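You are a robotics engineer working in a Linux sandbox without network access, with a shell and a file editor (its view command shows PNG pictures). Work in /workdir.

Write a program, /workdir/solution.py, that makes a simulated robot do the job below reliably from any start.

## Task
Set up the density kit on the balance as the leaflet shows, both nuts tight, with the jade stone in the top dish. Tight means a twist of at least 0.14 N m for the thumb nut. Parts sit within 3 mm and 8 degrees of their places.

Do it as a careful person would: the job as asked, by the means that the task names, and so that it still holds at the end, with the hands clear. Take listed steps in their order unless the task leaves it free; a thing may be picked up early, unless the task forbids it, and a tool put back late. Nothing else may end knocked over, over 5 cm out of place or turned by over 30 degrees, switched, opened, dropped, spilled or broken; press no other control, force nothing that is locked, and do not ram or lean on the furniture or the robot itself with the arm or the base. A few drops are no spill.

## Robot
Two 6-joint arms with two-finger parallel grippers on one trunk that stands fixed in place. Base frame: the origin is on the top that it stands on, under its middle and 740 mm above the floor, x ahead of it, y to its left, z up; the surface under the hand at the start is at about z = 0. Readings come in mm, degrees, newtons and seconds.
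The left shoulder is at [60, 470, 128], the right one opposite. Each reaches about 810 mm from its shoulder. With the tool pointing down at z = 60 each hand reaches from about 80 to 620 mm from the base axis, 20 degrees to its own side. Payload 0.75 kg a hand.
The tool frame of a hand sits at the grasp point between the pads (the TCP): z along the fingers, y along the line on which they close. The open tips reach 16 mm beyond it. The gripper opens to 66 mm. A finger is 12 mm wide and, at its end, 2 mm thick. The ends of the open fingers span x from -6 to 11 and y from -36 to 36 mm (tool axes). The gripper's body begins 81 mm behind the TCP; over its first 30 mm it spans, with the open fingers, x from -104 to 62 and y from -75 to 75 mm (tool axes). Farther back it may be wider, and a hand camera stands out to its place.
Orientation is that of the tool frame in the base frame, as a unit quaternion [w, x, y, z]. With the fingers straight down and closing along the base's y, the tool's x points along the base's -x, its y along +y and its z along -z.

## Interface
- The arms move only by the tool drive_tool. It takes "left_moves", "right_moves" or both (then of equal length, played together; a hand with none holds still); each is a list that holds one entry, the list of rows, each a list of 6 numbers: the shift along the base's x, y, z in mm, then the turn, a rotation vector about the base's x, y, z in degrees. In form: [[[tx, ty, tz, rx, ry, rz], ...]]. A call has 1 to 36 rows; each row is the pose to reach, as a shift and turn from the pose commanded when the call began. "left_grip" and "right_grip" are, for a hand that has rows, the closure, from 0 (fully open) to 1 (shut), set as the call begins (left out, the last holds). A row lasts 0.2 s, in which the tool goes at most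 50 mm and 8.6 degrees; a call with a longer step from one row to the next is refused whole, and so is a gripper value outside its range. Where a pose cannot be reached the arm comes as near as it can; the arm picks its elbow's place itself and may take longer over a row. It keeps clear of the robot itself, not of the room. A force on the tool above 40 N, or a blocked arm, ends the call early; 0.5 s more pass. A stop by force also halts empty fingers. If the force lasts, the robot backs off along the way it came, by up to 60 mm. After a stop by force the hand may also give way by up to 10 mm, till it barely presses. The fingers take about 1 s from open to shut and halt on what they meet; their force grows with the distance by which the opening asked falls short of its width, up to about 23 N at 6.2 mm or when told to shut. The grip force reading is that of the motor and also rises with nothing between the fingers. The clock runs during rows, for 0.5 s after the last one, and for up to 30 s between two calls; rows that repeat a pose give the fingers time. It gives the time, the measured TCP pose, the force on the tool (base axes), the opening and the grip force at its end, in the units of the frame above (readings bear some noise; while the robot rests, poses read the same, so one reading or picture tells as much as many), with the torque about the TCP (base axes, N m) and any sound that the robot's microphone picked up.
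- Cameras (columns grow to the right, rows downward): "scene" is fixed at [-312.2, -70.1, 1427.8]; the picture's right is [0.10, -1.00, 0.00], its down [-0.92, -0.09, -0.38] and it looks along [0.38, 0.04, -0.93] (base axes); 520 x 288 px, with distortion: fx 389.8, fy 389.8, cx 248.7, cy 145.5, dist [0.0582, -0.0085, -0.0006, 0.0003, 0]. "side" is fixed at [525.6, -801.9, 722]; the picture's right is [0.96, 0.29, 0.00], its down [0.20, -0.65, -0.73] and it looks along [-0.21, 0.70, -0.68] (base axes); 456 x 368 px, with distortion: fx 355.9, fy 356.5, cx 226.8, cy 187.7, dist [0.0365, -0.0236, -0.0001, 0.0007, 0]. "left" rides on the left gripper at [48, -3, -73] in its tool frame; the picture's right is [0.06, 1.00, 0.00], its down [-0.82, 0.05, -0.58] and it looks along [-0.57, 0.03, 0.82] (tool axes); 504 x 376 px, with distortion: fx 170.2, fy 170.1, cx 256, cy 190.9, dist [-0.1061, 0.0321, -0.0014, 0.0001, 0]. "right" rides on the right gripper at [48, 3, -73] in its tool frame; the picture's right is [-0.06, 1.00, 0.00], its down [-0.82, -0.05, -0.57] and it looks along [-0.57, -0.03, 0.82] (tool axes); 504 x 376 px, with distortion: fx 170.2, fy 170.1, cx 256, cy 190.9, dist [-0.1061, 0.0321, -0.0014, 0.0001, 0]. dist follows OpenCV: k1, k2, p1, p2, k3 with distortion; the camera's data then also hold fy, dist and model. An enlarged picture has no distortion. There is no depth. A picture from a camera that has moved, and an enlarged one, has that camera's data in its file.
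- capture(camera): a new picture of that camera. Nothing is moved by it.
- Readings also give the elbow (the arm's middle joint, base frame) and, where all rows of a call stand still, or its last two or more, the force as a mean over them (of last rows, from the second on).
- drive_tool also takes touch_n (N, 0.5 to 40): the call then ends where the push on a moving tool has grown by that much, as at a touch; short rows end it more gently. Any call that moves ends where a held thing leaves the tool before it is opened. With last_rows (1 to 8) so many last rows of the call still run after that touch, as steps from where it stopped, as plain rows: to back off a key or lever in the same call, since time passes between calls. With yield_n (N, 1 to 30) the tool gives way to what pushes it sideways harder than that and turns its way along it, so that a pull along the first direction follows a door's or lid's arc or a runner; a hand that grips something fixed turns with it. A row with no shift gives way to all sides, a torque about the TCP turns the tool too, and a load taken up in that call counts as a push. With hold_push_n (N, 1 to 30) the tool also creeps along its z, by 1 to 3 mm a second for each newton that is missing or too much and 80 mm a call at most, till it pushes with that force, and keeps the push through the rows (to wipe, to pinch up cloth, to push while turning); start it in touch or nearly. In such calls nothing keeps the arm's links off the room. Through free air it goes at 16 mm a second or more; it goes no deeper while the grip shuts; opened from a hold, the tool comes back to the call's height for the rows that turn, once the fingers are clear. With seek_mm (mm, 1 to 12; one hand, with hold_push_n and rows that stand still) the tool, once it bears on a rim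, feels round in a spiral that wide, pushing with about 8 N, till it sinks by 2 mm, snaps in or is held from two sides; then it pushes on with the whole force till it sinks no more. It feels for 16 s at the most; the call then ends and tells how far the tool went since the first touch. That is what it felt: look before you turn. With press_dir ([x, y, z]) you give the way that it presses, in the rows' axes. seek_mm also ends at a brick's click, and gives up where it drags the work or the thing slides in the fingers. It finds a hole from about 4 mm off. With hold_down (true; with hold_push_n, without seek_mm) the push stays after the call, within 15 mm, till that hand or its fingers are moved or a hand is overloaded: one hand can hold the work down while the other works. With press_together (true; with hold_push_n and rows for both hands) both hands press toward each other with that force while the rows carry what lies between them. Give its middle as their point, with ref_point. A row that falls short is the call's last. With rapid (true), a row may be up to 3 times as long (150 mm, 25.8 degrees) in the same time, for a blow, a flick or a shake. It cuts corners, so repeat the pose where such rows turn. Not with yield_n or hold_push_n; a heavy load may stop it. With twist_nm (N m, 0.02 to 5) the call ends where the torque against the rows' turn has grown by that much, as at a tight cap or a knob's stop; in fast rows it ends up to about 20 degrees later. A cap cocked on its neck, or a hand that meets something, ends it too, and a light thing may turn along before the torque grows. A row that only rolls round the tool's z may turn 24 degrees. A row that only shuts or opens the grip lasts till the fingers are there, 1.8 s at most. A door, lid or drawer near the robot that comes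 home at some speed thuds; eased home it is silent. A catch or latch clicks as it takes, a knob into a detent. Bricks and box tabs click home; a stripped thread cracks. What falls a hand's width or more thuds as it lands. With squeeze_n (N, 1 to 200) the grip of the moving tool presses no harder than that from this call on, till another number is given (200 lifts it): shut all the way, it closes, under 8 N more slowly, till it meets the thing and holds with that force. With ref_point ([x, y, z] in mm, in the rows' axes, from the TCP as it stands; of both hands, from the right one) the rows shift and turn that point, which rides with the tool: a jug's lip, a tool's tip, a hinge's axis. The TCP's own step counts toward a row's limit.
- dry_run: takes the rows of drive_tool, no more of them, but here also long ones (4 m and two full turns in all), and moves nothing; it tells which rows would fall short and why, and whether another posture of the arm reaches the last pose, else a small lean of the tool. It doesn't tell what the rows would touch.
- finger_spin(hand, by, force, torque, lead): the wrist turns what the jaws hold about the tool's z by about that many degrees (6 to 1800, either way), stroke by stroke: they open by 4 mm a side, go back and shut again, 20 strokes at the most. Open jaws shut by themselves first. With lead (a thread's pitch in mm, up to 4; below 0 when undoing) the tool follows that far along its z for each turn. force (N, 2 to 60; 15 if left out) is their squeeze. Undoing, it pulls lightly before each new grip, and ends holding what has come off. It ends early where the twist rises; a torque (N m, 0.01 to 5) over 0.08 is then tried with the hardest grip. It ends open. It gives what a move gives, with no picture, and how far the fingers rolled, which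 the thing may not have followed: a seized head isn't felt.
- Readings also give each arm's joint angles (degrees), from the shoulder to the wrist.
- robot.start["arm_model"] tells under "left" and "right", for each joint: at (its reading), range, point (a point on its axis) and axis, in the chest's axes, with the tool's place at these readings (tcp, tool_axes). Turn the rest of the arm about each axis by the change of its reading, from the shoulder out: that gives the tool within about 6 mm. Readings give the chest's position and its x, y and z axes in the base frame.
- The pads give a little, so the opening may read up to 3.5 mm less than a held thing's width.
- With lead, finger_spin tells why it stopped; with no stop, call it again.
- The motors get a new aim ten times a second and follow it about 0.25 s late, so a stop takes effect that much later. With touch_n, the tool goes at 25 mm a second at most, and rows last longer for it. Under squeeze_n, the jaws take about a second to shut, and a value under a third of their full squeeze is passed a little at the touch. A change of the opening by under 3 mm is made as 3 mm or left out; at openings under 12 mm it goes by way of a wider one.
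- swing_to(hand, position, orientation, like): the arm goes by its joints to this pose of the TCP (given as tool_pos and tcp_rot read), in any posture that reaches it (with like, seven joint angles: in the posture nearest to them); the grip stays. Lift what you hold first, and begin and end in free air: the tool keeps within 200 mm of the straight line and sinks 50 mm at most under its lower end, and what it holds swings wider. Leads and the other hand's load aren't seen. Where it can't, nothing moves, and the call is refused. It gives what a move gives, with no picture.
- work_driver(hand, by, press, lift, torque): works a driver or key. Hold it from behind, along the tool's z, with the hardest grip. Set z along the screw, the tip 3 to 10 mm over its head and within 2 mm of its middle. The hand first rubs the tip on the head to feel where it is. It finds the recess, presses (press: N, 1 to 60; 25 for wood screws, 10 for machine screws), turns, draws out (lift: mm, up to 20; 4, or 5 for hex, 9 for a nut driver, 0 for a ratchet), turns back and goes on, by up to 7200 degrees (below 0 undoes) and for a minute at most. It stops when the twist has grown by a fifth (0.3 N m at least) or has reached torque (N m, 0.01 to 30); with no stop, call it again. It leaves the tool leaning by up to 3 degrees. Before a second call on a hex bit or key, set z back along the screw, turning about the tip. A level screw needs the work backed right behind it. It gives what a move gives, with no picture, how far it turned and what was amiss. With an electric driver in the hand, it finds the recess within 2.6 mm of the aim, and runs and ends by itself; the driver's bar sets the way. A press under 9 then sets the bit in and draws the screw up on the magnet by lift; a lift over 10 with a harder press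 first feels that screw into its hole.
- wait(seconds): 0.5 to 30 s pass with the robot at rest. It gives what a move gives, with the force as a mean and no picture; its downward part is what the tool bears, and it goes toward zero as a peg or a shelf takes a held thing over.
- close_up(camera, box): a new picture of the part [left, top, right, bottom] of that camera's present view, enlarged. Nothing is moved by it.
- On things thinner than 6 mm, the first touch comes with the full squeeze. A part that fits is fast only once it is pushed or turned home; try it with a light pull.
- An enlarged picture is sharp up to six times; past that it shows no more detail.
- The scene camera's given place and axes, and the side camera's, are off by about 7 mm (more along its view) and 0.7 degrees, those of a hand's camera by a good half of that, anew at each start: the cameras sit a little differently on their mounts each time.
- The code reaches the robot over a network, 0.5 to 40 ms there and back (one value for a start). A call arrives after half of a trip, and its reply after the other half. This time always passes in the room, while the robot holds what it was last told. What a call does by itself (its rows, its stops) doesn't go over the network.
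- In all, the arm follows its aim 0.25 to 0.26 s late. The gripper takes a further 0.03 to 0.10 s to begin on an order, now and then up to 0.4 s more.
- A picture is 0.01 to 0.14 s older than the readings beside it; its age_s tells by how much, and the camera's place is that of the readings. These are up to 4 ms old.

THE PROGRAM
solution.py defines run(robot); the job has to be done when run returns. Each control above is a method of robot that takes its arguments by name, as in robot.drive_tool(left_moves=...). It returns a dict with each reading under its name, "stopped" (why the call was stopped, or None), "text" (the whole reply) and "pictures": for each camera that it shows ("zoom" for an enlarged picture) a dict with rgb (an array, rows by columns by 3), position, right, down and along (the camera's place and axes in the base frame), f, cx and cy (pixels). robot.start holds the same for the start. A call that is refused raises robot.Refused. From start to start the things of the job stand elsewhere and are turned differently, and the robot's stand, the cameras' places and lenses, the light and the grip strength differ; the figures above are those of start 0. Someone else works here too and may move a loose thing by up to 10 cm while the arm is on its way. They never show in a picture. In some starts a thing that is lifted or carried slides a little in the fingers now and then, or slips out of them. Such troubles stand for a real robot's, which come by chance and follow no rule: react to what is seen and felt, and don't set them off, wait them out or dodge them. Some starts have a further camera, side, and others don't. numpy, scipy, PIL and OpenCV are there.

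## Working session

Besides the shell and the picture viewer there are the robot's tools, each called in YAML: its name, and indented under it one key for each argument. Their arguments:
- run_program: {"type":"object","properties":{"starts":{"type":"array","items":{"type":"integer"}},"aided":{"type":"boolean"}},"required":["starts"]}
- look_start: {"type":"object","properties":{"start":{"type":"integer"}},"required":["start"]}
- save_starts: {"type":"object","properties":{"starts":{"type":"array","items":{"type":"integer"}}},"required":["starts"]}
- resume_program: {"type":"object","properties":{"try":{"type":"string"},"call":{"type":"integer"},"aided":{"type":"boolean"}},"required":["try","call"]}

Start 0 reads:
clock: 0.0
left_tool_pos: [305.9, 179.4, 252.3]
left_tcp_rot: [-0.004, 0.0, 1.0, 0.004]
left_force: [-0.6, 0.5, -0.3]
left_torque: [0.0, -0.01, 0.01]
left_grip_width: 66.0
left_finger_force: 0.1
left_joint angles: [49.8, 4.8, 0.0, 79.4, 0.0, 96.5, 49.7]
left_elbow: [115.0, 405.9, 421.9]
right_tool_pos: [336.7, -107.8, 226.2]
right_tcp_rot: [-0.004, -0.001, 1.0, -0.004]
right_force: [0.6, 0.5, 1.1]
right_torque: [0.01, 0.0, -0.01]
right_grip_width: 66.0
right_finger_force: 0.0
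right_joint angles: [52.6, 20.4, 0.0, 62.4, 0.2, 97.9, 52.4]
right_elbow: [157.8, -342.9, 387.9]
chest position: [0.1, -0.0, 128.0]
chest axes: [[1.0, 0.0, 0.0], [0.0, 1.0, 0.0], [0.0, 0.0, 1.0]]
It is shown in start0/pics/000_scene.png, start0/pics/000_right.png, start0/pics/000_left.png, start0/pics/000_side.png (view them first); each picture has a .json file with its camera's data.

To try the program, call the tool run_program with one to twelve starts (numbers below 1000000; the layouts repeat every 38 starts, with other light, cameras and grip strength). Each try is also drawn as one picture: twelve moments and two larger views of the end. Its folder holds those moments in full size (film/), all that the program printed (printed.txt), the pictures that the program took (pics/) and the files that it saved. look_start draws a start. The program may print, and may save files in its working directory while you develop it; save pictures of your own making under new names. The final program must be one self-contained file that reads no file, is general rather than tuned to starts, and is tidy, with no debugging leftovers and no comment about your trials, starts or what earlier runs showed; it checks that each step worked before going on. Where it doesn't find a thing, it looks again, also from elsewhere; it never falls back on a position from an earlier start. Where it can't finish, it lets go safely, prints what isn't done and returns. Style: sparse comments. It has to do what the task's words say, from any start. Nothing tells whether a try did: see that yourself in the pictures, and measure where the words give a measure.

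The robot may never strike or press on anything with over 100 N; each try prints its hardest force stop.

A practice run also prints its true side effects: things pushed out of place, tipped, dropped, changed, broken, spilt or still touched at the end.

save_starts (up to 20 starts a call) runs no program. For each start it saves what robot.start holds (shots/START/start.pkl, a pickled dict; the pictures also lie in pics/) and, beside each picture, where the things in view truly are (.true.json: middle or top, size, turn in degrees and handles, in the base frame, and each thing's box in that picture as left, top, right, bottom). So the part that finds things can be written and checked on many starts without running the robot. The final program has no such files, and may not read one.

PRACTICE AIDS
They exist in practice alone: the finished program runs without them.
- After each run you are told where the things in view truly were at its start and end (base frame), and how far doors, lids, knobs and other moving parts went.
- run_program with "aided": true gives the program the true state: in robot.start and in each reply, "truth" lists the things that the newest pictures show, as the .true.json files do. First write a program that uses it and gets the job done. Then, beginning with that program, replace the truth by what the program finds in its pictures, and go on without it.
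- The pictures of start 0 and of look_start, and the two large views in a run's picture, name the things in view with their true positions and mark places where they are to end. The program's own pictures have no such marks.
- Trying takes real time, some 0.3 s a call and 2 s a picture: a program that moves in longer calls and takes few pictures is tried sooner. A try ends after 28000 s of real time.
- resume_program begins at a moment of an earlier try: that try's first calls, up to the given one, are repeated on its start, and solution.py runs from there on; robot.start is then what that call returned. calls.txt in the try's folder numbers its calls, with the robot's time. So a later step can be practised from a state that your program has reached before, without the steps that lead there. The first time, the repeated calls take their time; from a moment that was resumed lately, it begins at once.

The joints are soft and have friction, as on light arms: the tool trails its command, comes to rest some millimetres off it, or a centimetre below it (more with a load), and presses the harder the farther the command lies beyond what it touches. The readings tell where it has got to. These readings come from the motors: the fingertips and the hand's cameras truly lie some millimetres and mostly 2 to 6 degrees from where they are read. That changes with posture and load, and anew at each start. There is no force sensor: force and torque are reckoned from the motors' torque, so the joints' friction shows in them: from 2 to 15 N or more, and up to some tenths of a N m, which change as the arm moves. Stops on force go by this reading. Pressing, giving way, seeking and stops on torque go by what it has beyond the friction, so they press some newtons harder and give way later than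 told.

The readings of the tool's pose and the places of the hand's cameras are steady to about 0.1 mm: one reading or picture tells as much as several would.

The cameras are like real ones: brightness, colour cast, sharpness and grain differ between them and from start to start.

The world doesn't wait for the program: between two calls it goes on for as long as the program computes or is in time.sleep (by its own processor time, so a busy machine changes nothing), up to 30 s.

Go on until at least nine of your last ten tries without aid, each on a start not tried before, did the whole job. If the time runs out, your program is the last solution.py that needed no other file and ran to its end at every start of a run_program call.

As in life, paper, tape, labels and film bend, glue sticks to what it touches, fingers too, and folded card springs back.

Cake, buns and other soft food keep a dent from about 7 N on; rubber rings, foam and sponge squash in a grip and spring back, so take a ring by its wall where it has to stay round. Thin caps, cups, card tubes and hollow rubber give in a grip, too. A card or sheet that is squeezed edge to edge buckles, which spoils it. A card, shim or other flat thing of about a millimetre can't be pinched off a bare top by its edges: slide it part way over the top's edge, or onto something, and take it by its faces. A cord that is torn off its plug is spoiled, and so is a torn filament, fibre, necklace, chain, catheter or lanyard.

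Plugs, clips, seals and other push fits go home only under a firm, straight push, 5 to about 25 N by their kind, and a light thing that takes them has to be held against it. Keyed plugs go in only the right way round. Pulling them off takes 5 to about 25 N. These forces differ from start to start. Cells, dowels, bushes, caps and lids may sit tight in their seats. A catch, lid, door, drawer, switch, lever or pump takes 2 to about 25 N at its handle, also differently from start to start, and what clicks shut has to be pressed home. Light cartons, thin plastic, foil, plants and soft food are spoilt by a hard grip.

```bash
cd /workdir; ls -laR . | head -50; cat start0/pics/*.json; nproc; free -g; python3 -c "import cv2, scipy, numpy; print(cv2.__version__, scipy.__version__, numpy.__version__)"
```

```text
.:
total 16
drwxr-xr-x  4 agent agent 4096 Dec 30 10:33 .
drwxr-xr-x 22 root  root  4096 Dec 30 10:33 ..
drwxr-xr-x  2 agent agent 4096 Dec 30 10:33 pics
drwxr-xr-x  3 agent agent 4096 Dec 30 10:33 start0

./pics:
total 8
drwxr-xr-x 2 agent agent 4096 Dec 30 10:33 .
drwxr-xr-x 4 agent agent 4096 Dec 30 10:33 ..

./start0:
total 12
drwxr-xr-x 3 agent agent 4096 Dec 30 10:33 .
drwxr-xr-x 4 agent agent 4096 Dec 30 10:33 ..
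drwxr-xr-x 2 agent agent 4096 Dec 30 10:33 pics

./start0/pics:
total 984
drwxr-xr-x 2 agent agent   4096 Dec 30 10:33 .
drwxr-xr-x 3 agent agent   4096 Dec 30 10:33 ..
-rw-r--r-- 1 agent agent    273 Jan  1  1970 000_left.json
-rw-r--r-- 1 agent agent 250859 Jan  1  1970 000_left.png
-rw-r--r-- 1 agent agent    275 Jan  1  1970 000_right.json
-rw-r--r-- 1 agent agent 251837 Jan  1  1970 000_right.png
-rw-r--r-- 1 agent agent    276 Jan  1  1970 000_scene.json
-rw-r--r-- 1 agent agent 199395 Jan  1  1970 000_scene.png
-rw-r--r-- 1 agent agent    273 Jan  1  1970 000_side.json
-rw-r--r-- 1 agent agent 270699 Jan  1  1970 000_side.png
{"position": [258.0, 175.9, 326.0], "right": [-0.0595, 0.9982, 0.0111], "down": [0.8208, 0.0425, 0.5698], "along": [0.5683, 0.043, -0.8217], "f": 170.2, "cx": 256.0, "cy": 190.9, "fy": 170.1, "dist": [-0.1061, 0.0321, -0.0014, 0.0001, 0], "model": "radial", "age_s": 0.095}{"position": [290.5, -105.1, 299.5], "right": [0.0567, 0.9983, -0.0071], "down": [0.822, -0.0427, 0.5679], "along": [0.5667, -0.038, -0.8231], "f": 170.2, "cx": 256.0, "cy": 190.9, "fy": 170.1, "dist": [-0.1061, 0.0321, -0.0014, 0.0001, 0], "model": "radial", "age_s": 0.089}{"position": [-312.2, -70.1, 1427.8], "right": [0.0957, -0.9954, 0.0], "down": [-0.9209, -0.0885, -0.3796], "along": [0.3779, 0.0363, -0.9251], "f": 389.8, "cx": 248.7, "cy": 145.5, "fy": 389.8, "dist": [0.0582, -0.0085, -0.0006, 0.0003, 0], "model": "radial", "age_s": 0.105}{"position": [525.6, -801.9, 722.0], "right": [0.9567, 0.291, 0.0], "down": [0.1986, -0.6531, -0.7307], "along": [-0.2126, 0.6991, -0.6827], "f": 355.9, "cx": 226.8, "cy": 187.7, "fy": 356.5, "dist": [0.0365, -0.0236, -0.0001, 0.0007, 0], "model": "radial", "age_s": 0.107}2
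               total        used        free      shared  buff/cache   available
Mem:               3           0           3           0           0           3
Swap:              0           0           0
4.12.0 1.16.1 2.3.5
```

View /workdir/start0/pics/000_scene.png

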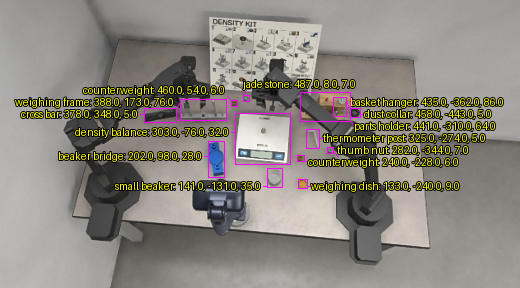

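View /workdir/start0/pics/000_right.png

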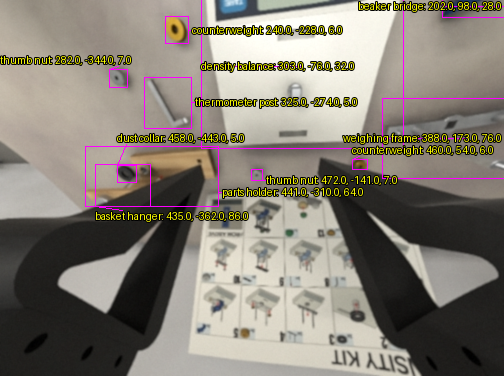

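View /workdir/start0/pics/000_left.png

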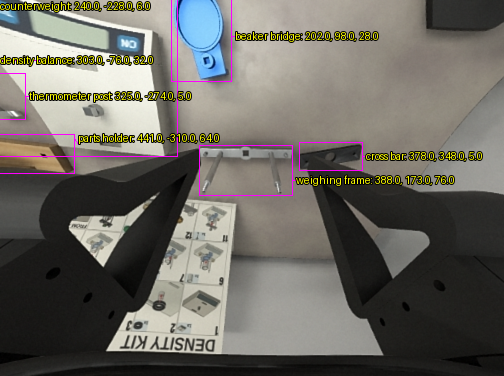

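View /workdir/start0/pics/000_side.png

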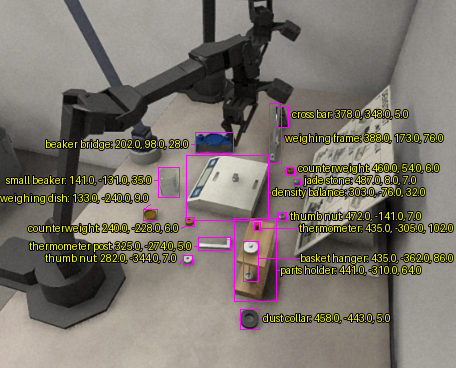

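save_starts:
  starts: [0,1,2,3,4,5,6,7,8,9,10,11,12,13,14,15,16,17,18,19]

```text
shots/0: start.pkl, pics/000_scene.true.json, pics/000_right.true.json, pics/000_left.true.json, pics/000_side.true.json
shots/1: start.pkl, pics/000_scene.true.json, pics/000_right.true.json, pics/000_left.true.json, pics/000_side.true.json
shots/2: start.pkl, pics/000_scene.true.json, pics/000_right.true.json, pics/000_left.true.json, pics/000_side.true.json
shots/3: start.pkl, pics/000_scene.true.json, pics/000_right.true.json, pics/000_left.true.json, pics/000_side.true.json
shots/4: start.pkl, pics/000_scene.true.json, pics/000_right.true.json, pics/000_left.true.json, pics/000_side.true.json
shots/5: start.pkl, pics/000_scene.true.json, pics/000_right.true.json, pics/000_left.true.json, pics/000_side.true.json
shots/6: start.pkl, pics/000_scene.true.json, pics/000_right.true.json, pics/000_left.true.json, pics/000_side.true.json
shots/7: start.pkl, pics/000_scene.true.json, pics/000_right.true.json, pics/000_left.true.json, pics/000_side.true.json
shots/8: start.pkl, pics/000_scene.true.json, pics/000_right.true.json, pics/000_left.true.json, pics/000_side.true.json
shots/9: start.pkl, pics/000_scene.true.json, pics/000_right.true.json, pics/000_left.true.json, pics/000_side.true.json
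shots/10: start.pkl, pics/000_scene.true.json, pics/000_right.true.json, pics/000_left.true.json, pics/000_side.true.json
shots/11: start.pkl, pics/000_scene.true.json, pics/000_right.true.json, pics/000_left.true.json, pics/000_side.true.json
shots/12: start.pkl, pics/000_scene.true.json, pics/000_right.true.json, pics/000_left.true.json, pics/000_side.true.json
shots/13: start.pkl, pics/000_scene.true.json, pics/000_right.true.json, pics/000_left.true.json, pics/000_side.true.json
shots/14: start.pkl, pics/000_scene.true.json, pics/000_right.true.json, pics/000_left.true.json, pics/000_side.true.json
shots/15: start.pkl, pics/000_scene.true.json, pics/000_right.true.json, pics/000_left.true.json, pics/000_side.true.json
shots/16: start.pkl, pics/000_scene.true.json, pics/000_right.true.json, pics/000_left.true.json, pics/000_side.true.json
shots/17: start.pkl, pics/000_scene.true.json, pics/000_right.true.json, pics/000_left.true.json, pics/000_side.true.json
shots/18: start.pkl, pics/000_scene.true.json, pics/000_right.true.json, pics/000_left.true.json, pics/000_side.true.json
shots/19: start.pkl, pics/000_scene.true.json, pics/000_right.true.json, pics/000_left.true.json, pics/000_side.true.json
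```

look_start:
  start: 1

```text
clock: 0.0
left_tool_pos: [284.1, 390.3, 271.8]
left_tcp_rot: [-0.004, 0.0, 1.0, 0.002]
left_force: [-0.6, -0.4, 0.6]
left_torque: [0.02, -0.03, 0.01]
left_grip_width: 65.9
left_finger_force: 0.1
left_joint angles: [19.6, -22.0, 0.0, 103.8, 0.0, 98.7, 19.5]
left_elbow: [6.0, 489.1, 428.1]
right_tool_pos: [396.1, -470.2, 204.6]
right_tcp_rot: [-0.004, -0.002, 1.0, -0.001]
right_force: [0.0, 1.4, 0.3]
right_torque: [0.02, -0.01, -0.01]
right_grip_width: 65.9
right_finger_force: 0.1
right_joint angles: [0.0, -3.8, 0.0, 99.0, -0.1, 85.4, -0.2]
right_elbow: [99.0, -470.0, 431.0]
chest position: [0.1, 0.2, 127.9]
chest axes: [[1.0, 0.0, 0.0], [0.0, 1.0, 0.0], [0.0, 0.0, 1.0]]
pictures: runs/002_start1/pics/000_scene.png, runs/002_start1/pics/000_right.png, runs/002_start1/pics/000_left.png, runs/002_start1/pics/000_side.png
```

```bash
cd /workdir; ls; ls shots/0 shots/0/pics; python3 -c "
import json,pickle
for c in ['scene','side']:
    d=json.load(open(f'shots/0/pics/000_{c}.true.json'))
    print(c)
    for t in (d if isinstance(d,list) else d.items()): print(t)
s=pickle.load(open('shots/0/start.pkl','rb'))
for k,v in s.items():
    if k!='pictures': print(k,repr(v))
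for k,v in s['pictures'].items(): print(k,{a:(b if a!='rgb' else b.shape) for a,b in v.items()})
"
```

```text
pics
runs
shots
start0
shots/0:
pics
start.pkl

shots/0/pics:
000_left.json
000_left.png
000_left.true.json
000_right.json
000_right.png
000_right.true.json
000_scene.json
000_scene.png
000_scene.true.json
000_side.json
000_side.png
000_side.true.json
scene
('time_s', 0.0)
('things', [{'name': 'density balance', 'centre': [303.0, -76.0, 32.0], 'size': [200.0, 184.0, 64.0], 'yaw': -91.0, 'tilt': 0, 'foot_top_z': [0.0, 64.0], 'box': [235, 113, 290, 164]}, {'name': 'dust collar', 'centre': [458.0, -443.0, 5.0], 'size': [40.0, 40.0, 9.0], 'yaw': -161.0, 'tilt': 0, 'foot_top_z': [0.0, 9.0], 'box': [350, 108, 360, 117]}, {'name': 'weighing frame', 'centre': [388.0, 173.0, 76.0], 'size': [184.0, 28.0, 151.0], 'yaw': -85.0, 'tilt': 0, 'foot_top_z': [0.0, 151.0], 'box': [180, 99, 226, 120]}, {'name': 'counterweight', 'centre': [460.0, 54.0, 6.0], 'size': [24.0, 24.0, 12.0], 'yaw': 24.0, 'tilt': 0, 'foot_top_z': [0.0, 12.0], 'box': [231, 100, 237, 106]}, {'name': 'counterweight', 'centre': [240.0, -228.0, 6.0], 'size': [24.0, 24.0, 12.0], 'yaw': 78.0, 'tilt': 0, 'foot_top_z': [0.0, 12.0], 'box': [297, 155, 304, 161]}, {'name': 'beaker bridge', 'centre': [202.0, 98.0, 28.0], 'size': [62.0, 124.0, 55.0], 'yaw': -74.0, 'tilt': 0, 'foot_top_z': [0.0, 55.0], 'box': [208, 141, 224, 177]}, {'name': 'small beaker', 'centre': [141.0, -131.0, 35.0], 'size': [52.0, 52.0, 70.0], 'yaw': 71.0, 'tilt': 0, 'foot_top_z': [0.0, 70.0], 'box': [267, 168, 282, 187]}, {'name': 'thermometer post', 'centre': [325.0, -274.0, 5.0], 'size': [11.0, 34.0, 78.0], 'yaw': 103.0, 'tilt': 90, 'foot_top_z': [-1.0, 11.0], 'box': [306, 129, 319, 148]}, {'name': 'thermometer', 'centre': [435.0, -305.0, 102.0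], 'size': [10.0, 10.0, 84.0], 'yaw': -90.0, 'tilt': 0, 'foot_top_z': [60.0, 144.0]}, {'name': 'cross bar', 'centre': [378.0, 348.0, 5.0], 'size': [128.0, 32.0, 10.0], 'yaw': -73.0, 'tilt': 0, 'foot_top_z': [0.0, 10.0], 'box': [144, 108, 176, 122]}, {'name': 'basket hanger', 'centre': [435.0, -362.0, 86.0], 'size': [30.0, 30.0, 119.0], 'yaw': -90.0, 'tilt': 0, 'foot_top_z': [26.0, 145.0], 'box': [333, 97, 346, 116]}, {'name': 'weighing dish', 'centre': [133.0, -240.0, 9.0], 'size': [34.0, 34.0, 17.0], 'yaw': -168.0, 'tilt': 0, 'foot_top_z': [0.0, 17.0], 'box': [298, 179, 307, 188]}, {'name': 'jade stone', 'centre': [487.0, 8.0, 7.0], 'size': [21.0, 21.0, 14.0], 'yaw': -113.0, 'tilt': 0, 'foot_top_z': [0.0, 14.0], 'box': [243, 95, 249, 101]}, {'name': 'thumb nut', 'centre': [282.0, -344.0, 7.0], 'size': [22.0, 22.0, 13.0], 'yaw': -141.0, 'tilt': 0, 'foot_top_z': [0.0, 13.0], 'box': [327, 147, 333, 153]}, {'name': 'thumb nut', 'centre': [472.0, -141.0, 7.0], 'size': [22.0, 22.0, 13.0], 'yaw': -135.0, 'tilt': 0, 'foot_top_z': [0.0, 13.0]}, {'name': 'parts holder', 'centre': [441.0, -310.0, 64.0], 'size': [170.0, 60.0, 128.0], 'yaw': -90.0, 'tilt': 0, 'foot_top_z': [0.0, 128.0], 'box': [300, 92, 350, 121]}])
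side
('time_s', 0.0)
('things', [{'name': 'density balance', 'centre': [303.0, -76.0, 32.0], 'size': [200.0, 184.0, 64.0], 'yaw': -91.0, 'tilt': 0, 'foot_top_z': [0.0, 64.0], 'box': [186, 155, 268, 220]}, {'name': 'dust collar', 'centre': [458.0, -443.0, 5.0], 'size': [40.0, 40.0, 9.0], 'yaw': -161.0, 'tilt': 0, 'foot_top_z': [0.0, 9.0], 'box': [240, 309, 259, 329]}, {'name': 'weighing frame', 'centre': [388.0, 173.0, 76.0], 'size': [184.0, 28.0, 151.0], 'yaw': -85.0, 'tilt': 0, 'foot_top_z': [0.0, 151.0], 'box': [269, 103, 281, 163]}, {'name': 'counterweight', 'centre': [460.0, 54.0, 6.0], 'size': [24.0, 24.0, 12.0], 'yaw': 24.0, 'tilt': 0, 'foot_top_z': [0.0, 12.0], 'box': [286, 167, 294, 175]}, {'name': 'counterweight', 'centre': [240.0, -228.0, 6.0], 'size': [24.0, 24.0, 12.0], 'yaw': 78.0, 'tilt': 0, 'foot_top_z': [0.0, 12.0], 'box': [185, 217, 194, 226]}, {'name': 'beaker bridge', 'centre': [202.0, 98.0, 28.0], 'size': [62.0, 124.0, 55.0], 'yaw': -74.0, 'tilt': 0, 'foot_top_z': [0.0, 55.0], 'box': [195, 132, 233, 153]}, {'name': 'small beaker', 'centre': [141.0, -131.0, 35.0], 'size': [52.0, 52.0, 70.0], 'yaw': 71.0, 'tilt': 0, 'foot_top_z': [0.0, 70.0], 'box': [158, 167, 179, 197]}, {'name': 'thermometer post', 'centre': [325.0, -274.0, 5.0], 'size': [11.0, 34.0, 78.0], 'yaw': 103.0, 'tilt': 90, 'foot_top_z': [-1.0, 11.0], 'box': [198, 237, 230, 250]}, {'name': 'thermometer', 'centre': [435.0, -305.0, 102.0], 'size': [10.0, 10.0, 84.0], 'yaw': -90.0, 'tilt': 0, 'foot_top_z': [60.0, 144.0], 'box': [254, 222, 260, 230]}, {'name': 'cross bar', 'centre': [378.0, 348.0, 5.0], 'size': [128.0, 32.0, 10.0], 'yaw': -73.0, 'tilt': 0, 'foot_top_z': [0.0, 10.0], 'box': [275, 106, 288, 127]}, {'name': 'basket hanger', 'centre': [435.0, -362.0, 86.0], 'size': [30.0, 30.0, 119.0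], 'yaw': -90.0, 'tilt': 0, 'foot_top_z': [26.0, 145.0], 'box': [243, 241, 258, 281]}, {'name': 'weighing dish', 'centre': [133.0, -240.0, 9.0], 'size': [34.0, 34.0, 17.0], 'yaw': -168.0, 'tilt': 0, 'foot_top_z': [0.0, 17.0], 'box': [143, 209, 157, 220]}, {'name': 'jade stone', 'centre': [487.0, 8.0, 7.0], 'size': [21.0, 21.0, 14.0], 'yaw': -113.0, 'tilt': 0, 'foot_top_z': [0.0, 14.0], 'box': [293, 179, 300, 185]}, {'name': 'thumb nut', 'centre': [282.0, -344.0, 7.0], 'size': [22.0, 22.0, 13.0], 'yaw': -141.0, 'tilt': 0, 'foot_top_z': [0.0, 13.0], 'box': [183, 255, 192, 264]}, {'name': 'thumb nut', 'centre': [472.0, -141.0, 7.0], 'size': [22.0, 22.0, 13.0], 'yaw': -135.0, 'tilt': 0, 'foot_top_z': [0.0, 13.0], 'box': [278, 212, 286, 220]}, {'name': 'parts holder', 'centre': [441.0, -310.0, 64.0], 'size': [170.0, 60.0, 128.0], 'yaw': -90.0, 'tilt': 0, 'foot_top_z': [0.0, 128.0], 'box': [234, 218, 276, 301]}])
stopped None
text 'clock: 0.0\nleft_tool_pos: [305.9, 179.4, 252.3]\nleft_tcp_rot: [-0.004, 0.0, 1.0, 0.004]\nleft_force: [-0.6, 0.5, -0.3]\nleft_torque: [0.0, -0.01, 0.01]\nleft_grip_width: 66.0\nleft_finger_force: 0.1\nleft_joint angles: [49.8, 4.8, 0.0, 79.4, 0.0, 96.5, 49.7]\nleft_elbow: [115.0, 405.9, 421.9]\nright_tool_pos: [336.7, -107.8, 226.2]\nright_tcp_rot: [-0.004, -0.001, 1.0, -0.004]\nright_force: [0.6, 0.5, 1.1]\nright_torque: [0.01, 0.0, -0.01]\nright_grip_width: 66.0\nright_finger_force: 0.0\nright_joint angles: [52.6, 20.4, 0.0, 62.4, 0.2, 97.9, 52.4]\nright_elbow: [157.8, -342.9, 387.9]\nchest position: [0.1, -0.0, 128.0]\nchest axes: [[1.0, 0.0, 0.0], [0.0, 1.0, 0.0], [0.0, 0.0, 1.0]]'
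clock 0.0
left_tool_pos [305.9, 179.4, 252.3]
left_tcp_rot [-0.004, 0.0, 1.0, 0.004]
left_force [-0.6, 0.5, -0.3]
left_torque [0.0, -0.01, 0.01]
left_grip_width 66.0
left_finger_force 0.1
left_joint angles [49.8, 4.8, 0.0, 79.4, 0.0, 96.5, 49.7]
left_elbow [115.0, 405.9, 421.9]
right_tool_pos [336.7, -107.8, 226.2]
right_tcp_rot [-0.004, -0.001, 1.0, -0.004]
right_force [0.6, 0.5, 1.1]
right_torque [0.01, 0.0, -0.01]
right_grip_width 66.0
right_finger_force 0.0
right_joint angles [52.6, 20.4, 0.0, 62.4, 0.2, 97.9, 52.4]
right_elbow [157.8, -342.9, 387.9]
chest position [0.1, -0.0, 128.0]
chest axes [[1.0, 0.0, 0.0], [0.0, 1.0, 0.0], [0.0, 0.0, 1.0]]
arm_model {'left': {'at': [49.78, 4.8, 0.0, 79.44, -0.01, 96.45, 49.7], 'range': [[-175.0, 175.0], [-104.0, 70.0], [0.0, 0.0], [2.0, 178.0], [-175.0, 175.0], [-105.0, 126.0], [-175.0, 175.0]], 'point': [[60.0, 470.0, -48.0], [60.0, 470.0, 0.0], [60.0, 470.0, 0.0], [114.5, 405.5, 294.0], [243.0, 253.6, 314.1], [307.3, 177.6, 324.1], [306.5, 178.6, 219.4]], 'axis': [[0.0, 0.0, -1.0], [0.7636, 0.6457, 0.0], [0.0, 0.0, 0.0], [0.7636, 0.6457, 0.0], [-0.6424, 0.7597, -0.1004], [0.7636, 0.6457, 0.0001], [0.0077, -0.0093, 0.9999]], 'slides': [False, False, False, False, False, False, False], 'tcp': [305.8, 179.5, 124.4], 'tool_axes': [[-1.0, 0.0005, 0.0069], [0.0006, 1.0, 0.0093], [-0.0069, 0.0093, -0.9999]]}, 'right': {'at': [52.56, 20.43, 0.0, 62.36, 0.16, 97.91, 52.39], 'range': [[-175.0, 175.0], [-104.0, 70.0], [0.0, 0.0], [2.0, 178.0], [-175.0, 175.0], [-105.0, 126.0], [-175.0, 175.0]], 'point': [[60.0, -470.0, -48.0], [60.0, -470.0, 0.0], [60.0, -470.0, 0.0], [157.6, -342.5, 260.4], [278.2, -185.0, 285.5], [338.5, -106.2, 298.0], [337.5, -107.1, 193.3]], 'axis': [[0.0, 0.0, 1.0], [-0.794, 0.6079, 0.0], [0.0, 0.0, 0.0], [-0.794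, 0.6079, 0.0], [0.6031, 0.7877, 0.1255], [-0.7942, 0.6077, 0.0027], [-0.0097, -0.0081, -0.9999]], 'slides': [False, False, False, False, False, False, False], 'tcp': [336.7, -107.8, 98.3], 'tool_axes': [[-1.0, -0.0025, 0.0089], [-0.0026, 1.0, -0.0081], [-0.0089, -0.0081, -0.9999]]}}
scene {'position': array([-312.2,  -70.1, 1427.8]), 'right': array([ 0.0957, -0.9954,  0.    ]), 'down': array([-0.9209, -0.0885, -0.3796]), 'along': array([ 0.3779,  0.0363, -0.9251]), 'f': 389.8, 'cx': 248.7, 'cy': 145.5, 'fy': 389.8, 'dist': array([ 0.0582, -0.0085, -0.0006,  0.0003,  0.    ]), 'model': 'radial', 'age_s': 0.105, 'rgb': (288, 520, 3)}
right {'position': array([ 290.5, -105.1,  299.5]), 'right': array([ 0.0567,  0.9983, -0.0071]), 'down': array([ 0.822 , -0.0427,  0.5679]), 'along': array([ 0.5667, -0.038 , -0.8231]), 'f': 170.2, 'cx': 256.0, 'cy': 190.9, 'fy': 170.1, 'dist': array([-1.061e-01,  3.210e-02, -1.400e-03,  1.000e-04,  0.000e+00]), 'model': 'radial', 'age_s': 0.089, 'rgb': (376, 504, 3)}
left {'position': array([258. , 175.9, 326. ]), 'right': array([-0.0595,  0.9982,  0.0111]), 'down': array([0.8208, 0.0425, 0.5698]), 'along': array([ 0.5683,  0.043 , -0.8217]), 'f': 170.2, 'cx': 256.0, 'cy': 190.9, 'fy': 170.1, 'dist': array([-1.061e-01,  3.210e-02, -1.400e-03,  1.000e-04,  0.000e+00]), 'model': 'radial', 'age_s': 0.095, 'rgb': (376, 504, 3)}
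side {'position': array([ 525.6, -801.9,  722. ]), 'right': array([0.9567, 0.291 , 0.    ]), 'down': array([ 0.1986, -0.6531, -0.7307]), 'along': array([-0.2126,  0.6991, -0.6827]), 'f': 355.9, 'cx': 226.8, 'cy': 187.7, 'fy': 356.5, 'dist': array([ 0.0365, -0.0236, -0.0001,  0.0007,  0.    ]), 'model': 'radial', 'age_s': 0.107, 'rgb': (368, 456, 3)}
```

View /workdir/runs/002_start1/pics/000_scene.png

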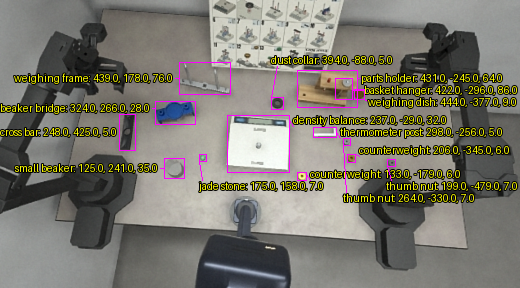

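```bash
cd /workdir; cat > solution.py <<'EOF'
import numpy as np, cv2
def save(n, r, k='zoom'):
    p = r['pictures'][k]
    cv2.imwrite(n + '.png', cv2.cvtColor(p['rgb'], cv2.COLOR_RGB2BGR))
    print(n, {a: (b if a != 'rgb' else b.shape) for a, b in p.items()})
def run(robot):
    r = robot.close_up(camera='scene', box=[200, 0, 335, 80]); save('leaf', r)
    print(r['text']); print(r.keys())
    for i,(x,y) in enumerate([(205,0),(265,0),(205,35),(265,35)]):
        r = robot.close_up(camera='scene', box=[x, y, x+70, y+40]); save('leaf%d'%i, r)
    r = robot.close_up(camera='scene', box=[110, 50, 240, 190]); save('L', r)
    r = robot.close_up(camera='scene', box=[270, 60, 410, 190]); save('R', r)
    r = robot.close_up(camera='scene', box=[215, 95, 305, 185]); save('B', r)
    r = robot.drive_tool(left_moves=[[[0,0,0,0,0,0]]])
    print(r['text']); print(r.keys(), r['pictures'].keys())
EOF
```

```text
(no output)
```

run_program:
  starts: [1]

```text
start 1: the program ran to its end; ended at 1 s after 9 calls; force stops 0; side effects: none; picture: runs/003_start1/film.png
truly, at the start (base frame, mm): density balance middle [237.0, -29.0, 32.0], turned 89.0 degrees; dust collar middle [394.0, -88.0, 5.0], turned 26.0 degrees; weighing frame middle [439.0, 178.0, 76.0], turned -98.0 degrees; counterweight middle [133.0, -179.0, 6.0], turned 95.0 degrees; counterweight middle [206.0, -345.0, 6.0], turned -108.0 degrees; beaker bridge middle [324.0, 266.0, 28.0], turned 19.0 degrees; small beaker middle [125.0, 241.0, 35.0], turned 116.0 degrees; thermometer post middle [298.0, -256.0, 5.0], turned 5.0 degrees; thermometer middle [425.0, -240.0, 102.0], turned -93.0 degrees; cross bar middle [248.0, 425.0, 5.0], turned -178.0 degrees; basket hanger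 middle [422.0, -296.0, 86.0], turned -93.0 degrees; weighing dish middle [444.0, -377.0, 9.0], turned 98.0 degrees; jade stone middle [175.0, 158.0, 7.0], turned 119.0 degrees; thumb nut middle [199.0, -479.0, 7.0], turned -54.0 degrees; thumb nut middle [264.0, -330.0, 7.0], turned -43.0 degrees; parts holder middle [431.0, -245.0, 64.0], turned -93.0 degrees
truly, at the end (base frame, mm): density balance middle [237.0, -29.0, 32.0], turned 89.0 degrees; dust collar middle [394.0, -88.0, 5.0], turned 26.0 degrees; weighing frame middle [439.0, 178.0, 76.0], turned -98.0 degrees; counterweight middle [133.0, -179.0, 6.0], turned 95.0 degrees; counterweight middle [206.0, -345.0, 6.0], turned -108.0 degrees; beaker bridge middle [324.0, 266.0, 28.0], turned 19.0 degrees; small beaker middle [125.0, 241.0, 35.0], turned 116.0 degrees; thermometer post middle [298.0, -256.0, 5.0], turned 5.0 degrees; thermometer middle [425.0, -240.0, 102.0], turned -93.0 degrees; cross bar middle [248.0, 425.0, 5.0], turned -178.0 degrees; basket hanger middle [422.0, -296.0, 86.0], turned -93.0 degrees; weighing dish middle [444.0, -377.0, 9.0], turned 98.0 degrees; jade stone middle [175.0, 158.0, 7.0], turned 119.0 degrees; thumb nut middle [199.0, -479.0, 7.0], turned -54.0 degrees; thumb nut middle [264.0, -330.0, 7.0], turned -43.0 degrees; parts holder middle [431.0, -245.0, 64.0], turned -93.0 degrees
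 0.    ]), 'down': array([-0.9561, -0.0673, -0.2852]), 'along': array([ 0.2845,  0.02  , -0.9585]), 'f': 2375.1, 'cx': 323.2, 'cy': 802.9, 'age_s': 0.082, 'rgb': (289, 520, 3)}
leaf3 {'position': array([ -90.1,   -3.8, 1087.4]), 'right': array([ 0.0703, -0.9975,  0.    ]), 'down': array([-0.9561, -0.0673, -0.2852]), 'along': array([ 0.2845,  0.02  , -0.9585]), 'f': 2360.6, 'cx': -110.5, 'cy': 798.0, 'age_s': 0.112, 'rgb': (289, 520, 3)}
L {'position': array([ -90.1,   -3.8, 1087.4]), 'right': array([ 0.0703, -0.9975,  0.    ]), 'down': array([-0.9561, -0.0673, -0.2852]), 'along': array([ 0.2845,  0.02  , -0.9585]), 'f': 671.9, 'cx': 411.1, 'cy': 196.7, 'age_s': 0.086, 'rgb': (289, 520, 3)}
R {'position': array([ -90.1,   -3.8, 1087.4]), 'right': array([ 0.0703, -0.9975,  0.    ]), 'down': array([-0.9561, -0.0673, -0.2852]), 'along': array([ 0.2845,  0.02  , -0.9585]), 'f': 723.3, 'cx': 59.0, 'cy': 189.6, 'age_s': 0.116, 'rgb': (289, 520, 3)}
B {'position': array([ -90.1,   -3.8, 1087.4]), 'right': array([ 0.0703, -0.9975,  0.    ]), 'down': array([-0.9561, -0.0673, -0.2852]), 'along': array([ 0.2845,  0.02  , -0.9585]), 'f': 1042.7, 'cx': 223.8, 'cy': 162.0, 'age_s': 0.09, 'rgb': (289, 520, 3)}
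clock: 1.0
left_tool_pos: [284.0, 390.1, 271.8]
left_tcp_rot: [-0.004, 0.0, 1.0, 0.001]
left_force: [0.4, 0.0, 0.6]
left_mean force: [0.02, -1.14, 0.2]
left_torque: [0.04, -0.06, 0.01]
left_grip_width: 65.9
left_finger_force: 0.1
left_joint angles: [19.6, -22.0, 0.0, 103.8, 0.1, 98.7, 19.5]
left_elbow: [6.0, 489.1, 428.1]
right_tool_pos: [396.2, -470.2, 204.6]
right_tcp_rot: [-0.004, -0.002, 1.0, -0.001]
right_force: [0.6, -0.8, 0.5]
right_mean force: [-0.31, -0.01, 0.19]
right_torque: [-0.03, 0.12, -0.01]
right_grip_width: 65.9
right_finger_force: 0.1
right_joint angles: [0.0, -3.8, 0.0, 99.0, -0.1, 85.4, -0.2]
right_elbow: [99.0, -470.0, 431.0]
left joints allow a turn about the tool's z of: [190.0, -150.0]
chest position: [0.1, 0.2, 127.9]
chest axes: [[1.0, 0.0, 0.0], [0.0, 1.0, 0.0], [0.0, 0.0, 1.0]]
dict_keys(['stopped', 'text', 'clock', 'left_tool_pos', 'left_tcp_rot', 'left_force', 'left_mean force', 'left_torque', 'left_grip_width', 'left_finger_force', 'left_joint angles', 'left_elbow', 'right_tool_pos', 'right_tcp_rot', 'right_force', 'right_mean force', 'right_torque', 'right_grip_width', 'right_finger_force', 'right_joint angles', 'right_elbow', "left joints allow a turn about the tool's z of", 'chest position', 'chest axes', 'pictures']) dict_keys([])
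```

```bash
cd /workdir; ls -R runs/003_start1; cat runs/003_start1/calls.txt; head -c 2500 runs/003_start1/printed.txt
```

```text
runs/003_start1:
B.png
L.png
R.png
calls.txt
film
film.png
leaf.png
leaf0.png
leaf1.png
leaf2.png
leaf3.png
pics
printed.txt
solution.py

runs/003_start1/film:
00_0s.png
01_0s.png
02_0s.png
03_0s.png
04_0s.png
05_0s.png
06_1s.png
07_1s.png
08_1s.png
09_1s.png
10_1s.png
11_1s.png

runs/003_start1/pics:
000_left.json
000_left.png
000_right.json
000_right.png
000_scene.json
000_scene.png
000_side.json
000_side.png
001_zoom.json
001_zoom.png
002_zoom.json
002_zoom.png
003_zoom.json
003_zoom.png
004_zoom.json
004_zoom.png
005_zoom.json
005_zoom.png
006_zoom.json
006_zoom.png
007_zoom.json
007_zoom.png
008_zoom.json
008_zoom.png
1 0.0 s close_up
2 0.1 s close_up
3 0.1 s close_up
4 0.1 s close_up
5 0.2 s close_up
6 0.2 s close_up
7 0.2 s close_up
8 0.3 s close_up
9 1.0 s drive_tool
leaf {'position': array([ -90.1,   -3.8, 1087.4]), 'right': array([ 0.0703, -0.9975,  0.    ]), 'down': array([-0.9561, -0.0673, -0.2852]), 'along': array([ 0.2845,  0.02  , -0.9585]), 'f': 1190.1, 'cx': 191.7, 'cy': 527.4, 'age_s': 0.115, 'rgb': (289, 520, 3)}
3.67 times; it has an f, cx and cy of its own
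dict_keys(['stopped', 'text', '3.67 times; it has an f, cx and cy of its own', 'pictures'])
leaf0 {'position': array([ -90.1,   -3.8, 1087.4]), 'right': array([ 0.0703, -0.9975,  0.    ]), 'down': array([-0.9561, -0.0673, -0.2852]), 'along': array([ 0.2845,  0.02  , -0.9585]), 'f': 2399.9, 'cx': 323.9, 'cy': 1063.6, 'age_s': 0.079, 'rgb': (289, 520, 3)}
leaf1 {'position': array([ -90.1,   -3.8, 1087.4]), 'right': array([ 0.0703, -0.9975,  0.    ]), 'down': array([-0.9561, -0.0673, -0.2852]), 'along': array([ 0.2845,  0.02  , -0.9585]), 'f': 2380.0, 'cx': -112.4, 'cy': 1054.8, 'age_s': 0.119, 'rgb': (289, 520, 3)}
leaf2 {'position': array([ -90.1,   -3.8, 1087.4]), 'right': array([ 0.0703, -0.9975,  0.    ]), 'down': array([-0.9561, -0.0673, -0.2852]), 'along': array([ 0.2845,  0.02  , -0.9585]), 'f': 2375.1, 'cx': 323.2, 'cy': 802.9, 'age_s': 0.082, 'rgb': (289, 520, 3)}
leaf3 {'position': array([ -90.1,   -3.8, 1087.4]), 'right': array([ 0.0703, -0.9975,  0.    ]), 'down': array([-0.9561, -0.0673, -0.2852]), 'along': array([ 0.2845,  0.02  , -0.9585]), 'f': 2360.6, 'cx': -110.5, 'cy': 798.0, 'age_s': 0.112, 'rgb': (289, 520, 3)}
L {'position': array([ -90.1,   -3.8, 1087.4]), 'right': array([ 0.0703, -0.9975,  0.    ]), 'down': array([-0.9561, -0.0673, -0.2852]), 'along': array([ 0.2845,  0.02  , -0.9585]), 'f': 671.9, 'cx': 411.1, 'cy': 196.7, 'age_s': 0.086, 'rgb': (289, 520, 3)}
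R {'position': array([ -90.1,   -3.8, 1087.4]), 'right': array([ 0.0703, -0.9975,  0.    ]), 'down': array([-0.9561, -0.0673, -0.2852]), 'along': array([ 0.2845,  0.02  , -0.9585]), 'f': 723.3, 'cx': 59.0, 'cy': 189.6, 'age_s': 0.116, 'rgb': (289, 520, 3)}
B {'position': array([ -90.1,   -3.8, 1087.4]), 'right': array([ 0.0703, -0.9975,  0.    ]), 'down': array([-0.9561, -0.0673, -0.2852]), 'along': array([ 0.2845,  0.02  , -0.9585]), 'f': 1042.7, 'cx': 223.8, 'cy': 162.0, 'age_s': 0.09, 'rgb': (289, 520, 3)}
clock: 1.0
left_tool_pos: [284.0, 390.1, 271.8]
left_tcp_rot: [-0.004, 0.0, 1.0, 0.001]
left_force: [0.4, 0.0, 0.6]
left_mean force: [0.02, -1.14, 0.2]
left_torque: [0.04, -0.06, 0.01]
left_grip_width: 65.9
left_finger_force: 0.1
left_joint angles: [19.6, -22.0, 0.0, 103
```

```bash
cd /workdir; mkdir -p tmp; cat > mont.py <<'EOF'
import sys, cv2, numpy as np
def mont(files, out, cols=2, s=1.0):
    ims=[cv2.imread(f) if isinstance(f,str) else f for f in files]
    ims=[cv2.resize(i,None,fx=s,fy=s,interpolation=cv2.INTER_CUBIC if s>1 else cv2.INTER_AREA) for i in ims]
    h=max(i.shape[0] for i in ims); w=max(i.shape[1] for i in ims)
    rows=(len(ims)+cols-1)//cols
    M=np.zeros((rows*h,cols*w,3),np.uint8)
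    for k,i in enumerate(ims):
        M[(k//cols)*h:(k//cols)*h+i.shape[0],(k%cols)*w:(k%cols)*w+i.shape[1]]=i
    cv2.imwrite(out,M)
if __name__=='__main__':
    mont(sys.argv[4:],sys.argv[1],int(sys.argv[2]),float(sys.argv[3]))
EOF
python3 mont.py tmp/a.png 2 1.5 runs/003_start1/leaf[0-3].png; python3 mont.py tmp/b.png 2 1.5 runs/003_start1/{leaf,L,R,B}.png
```

```text
(no output)
```

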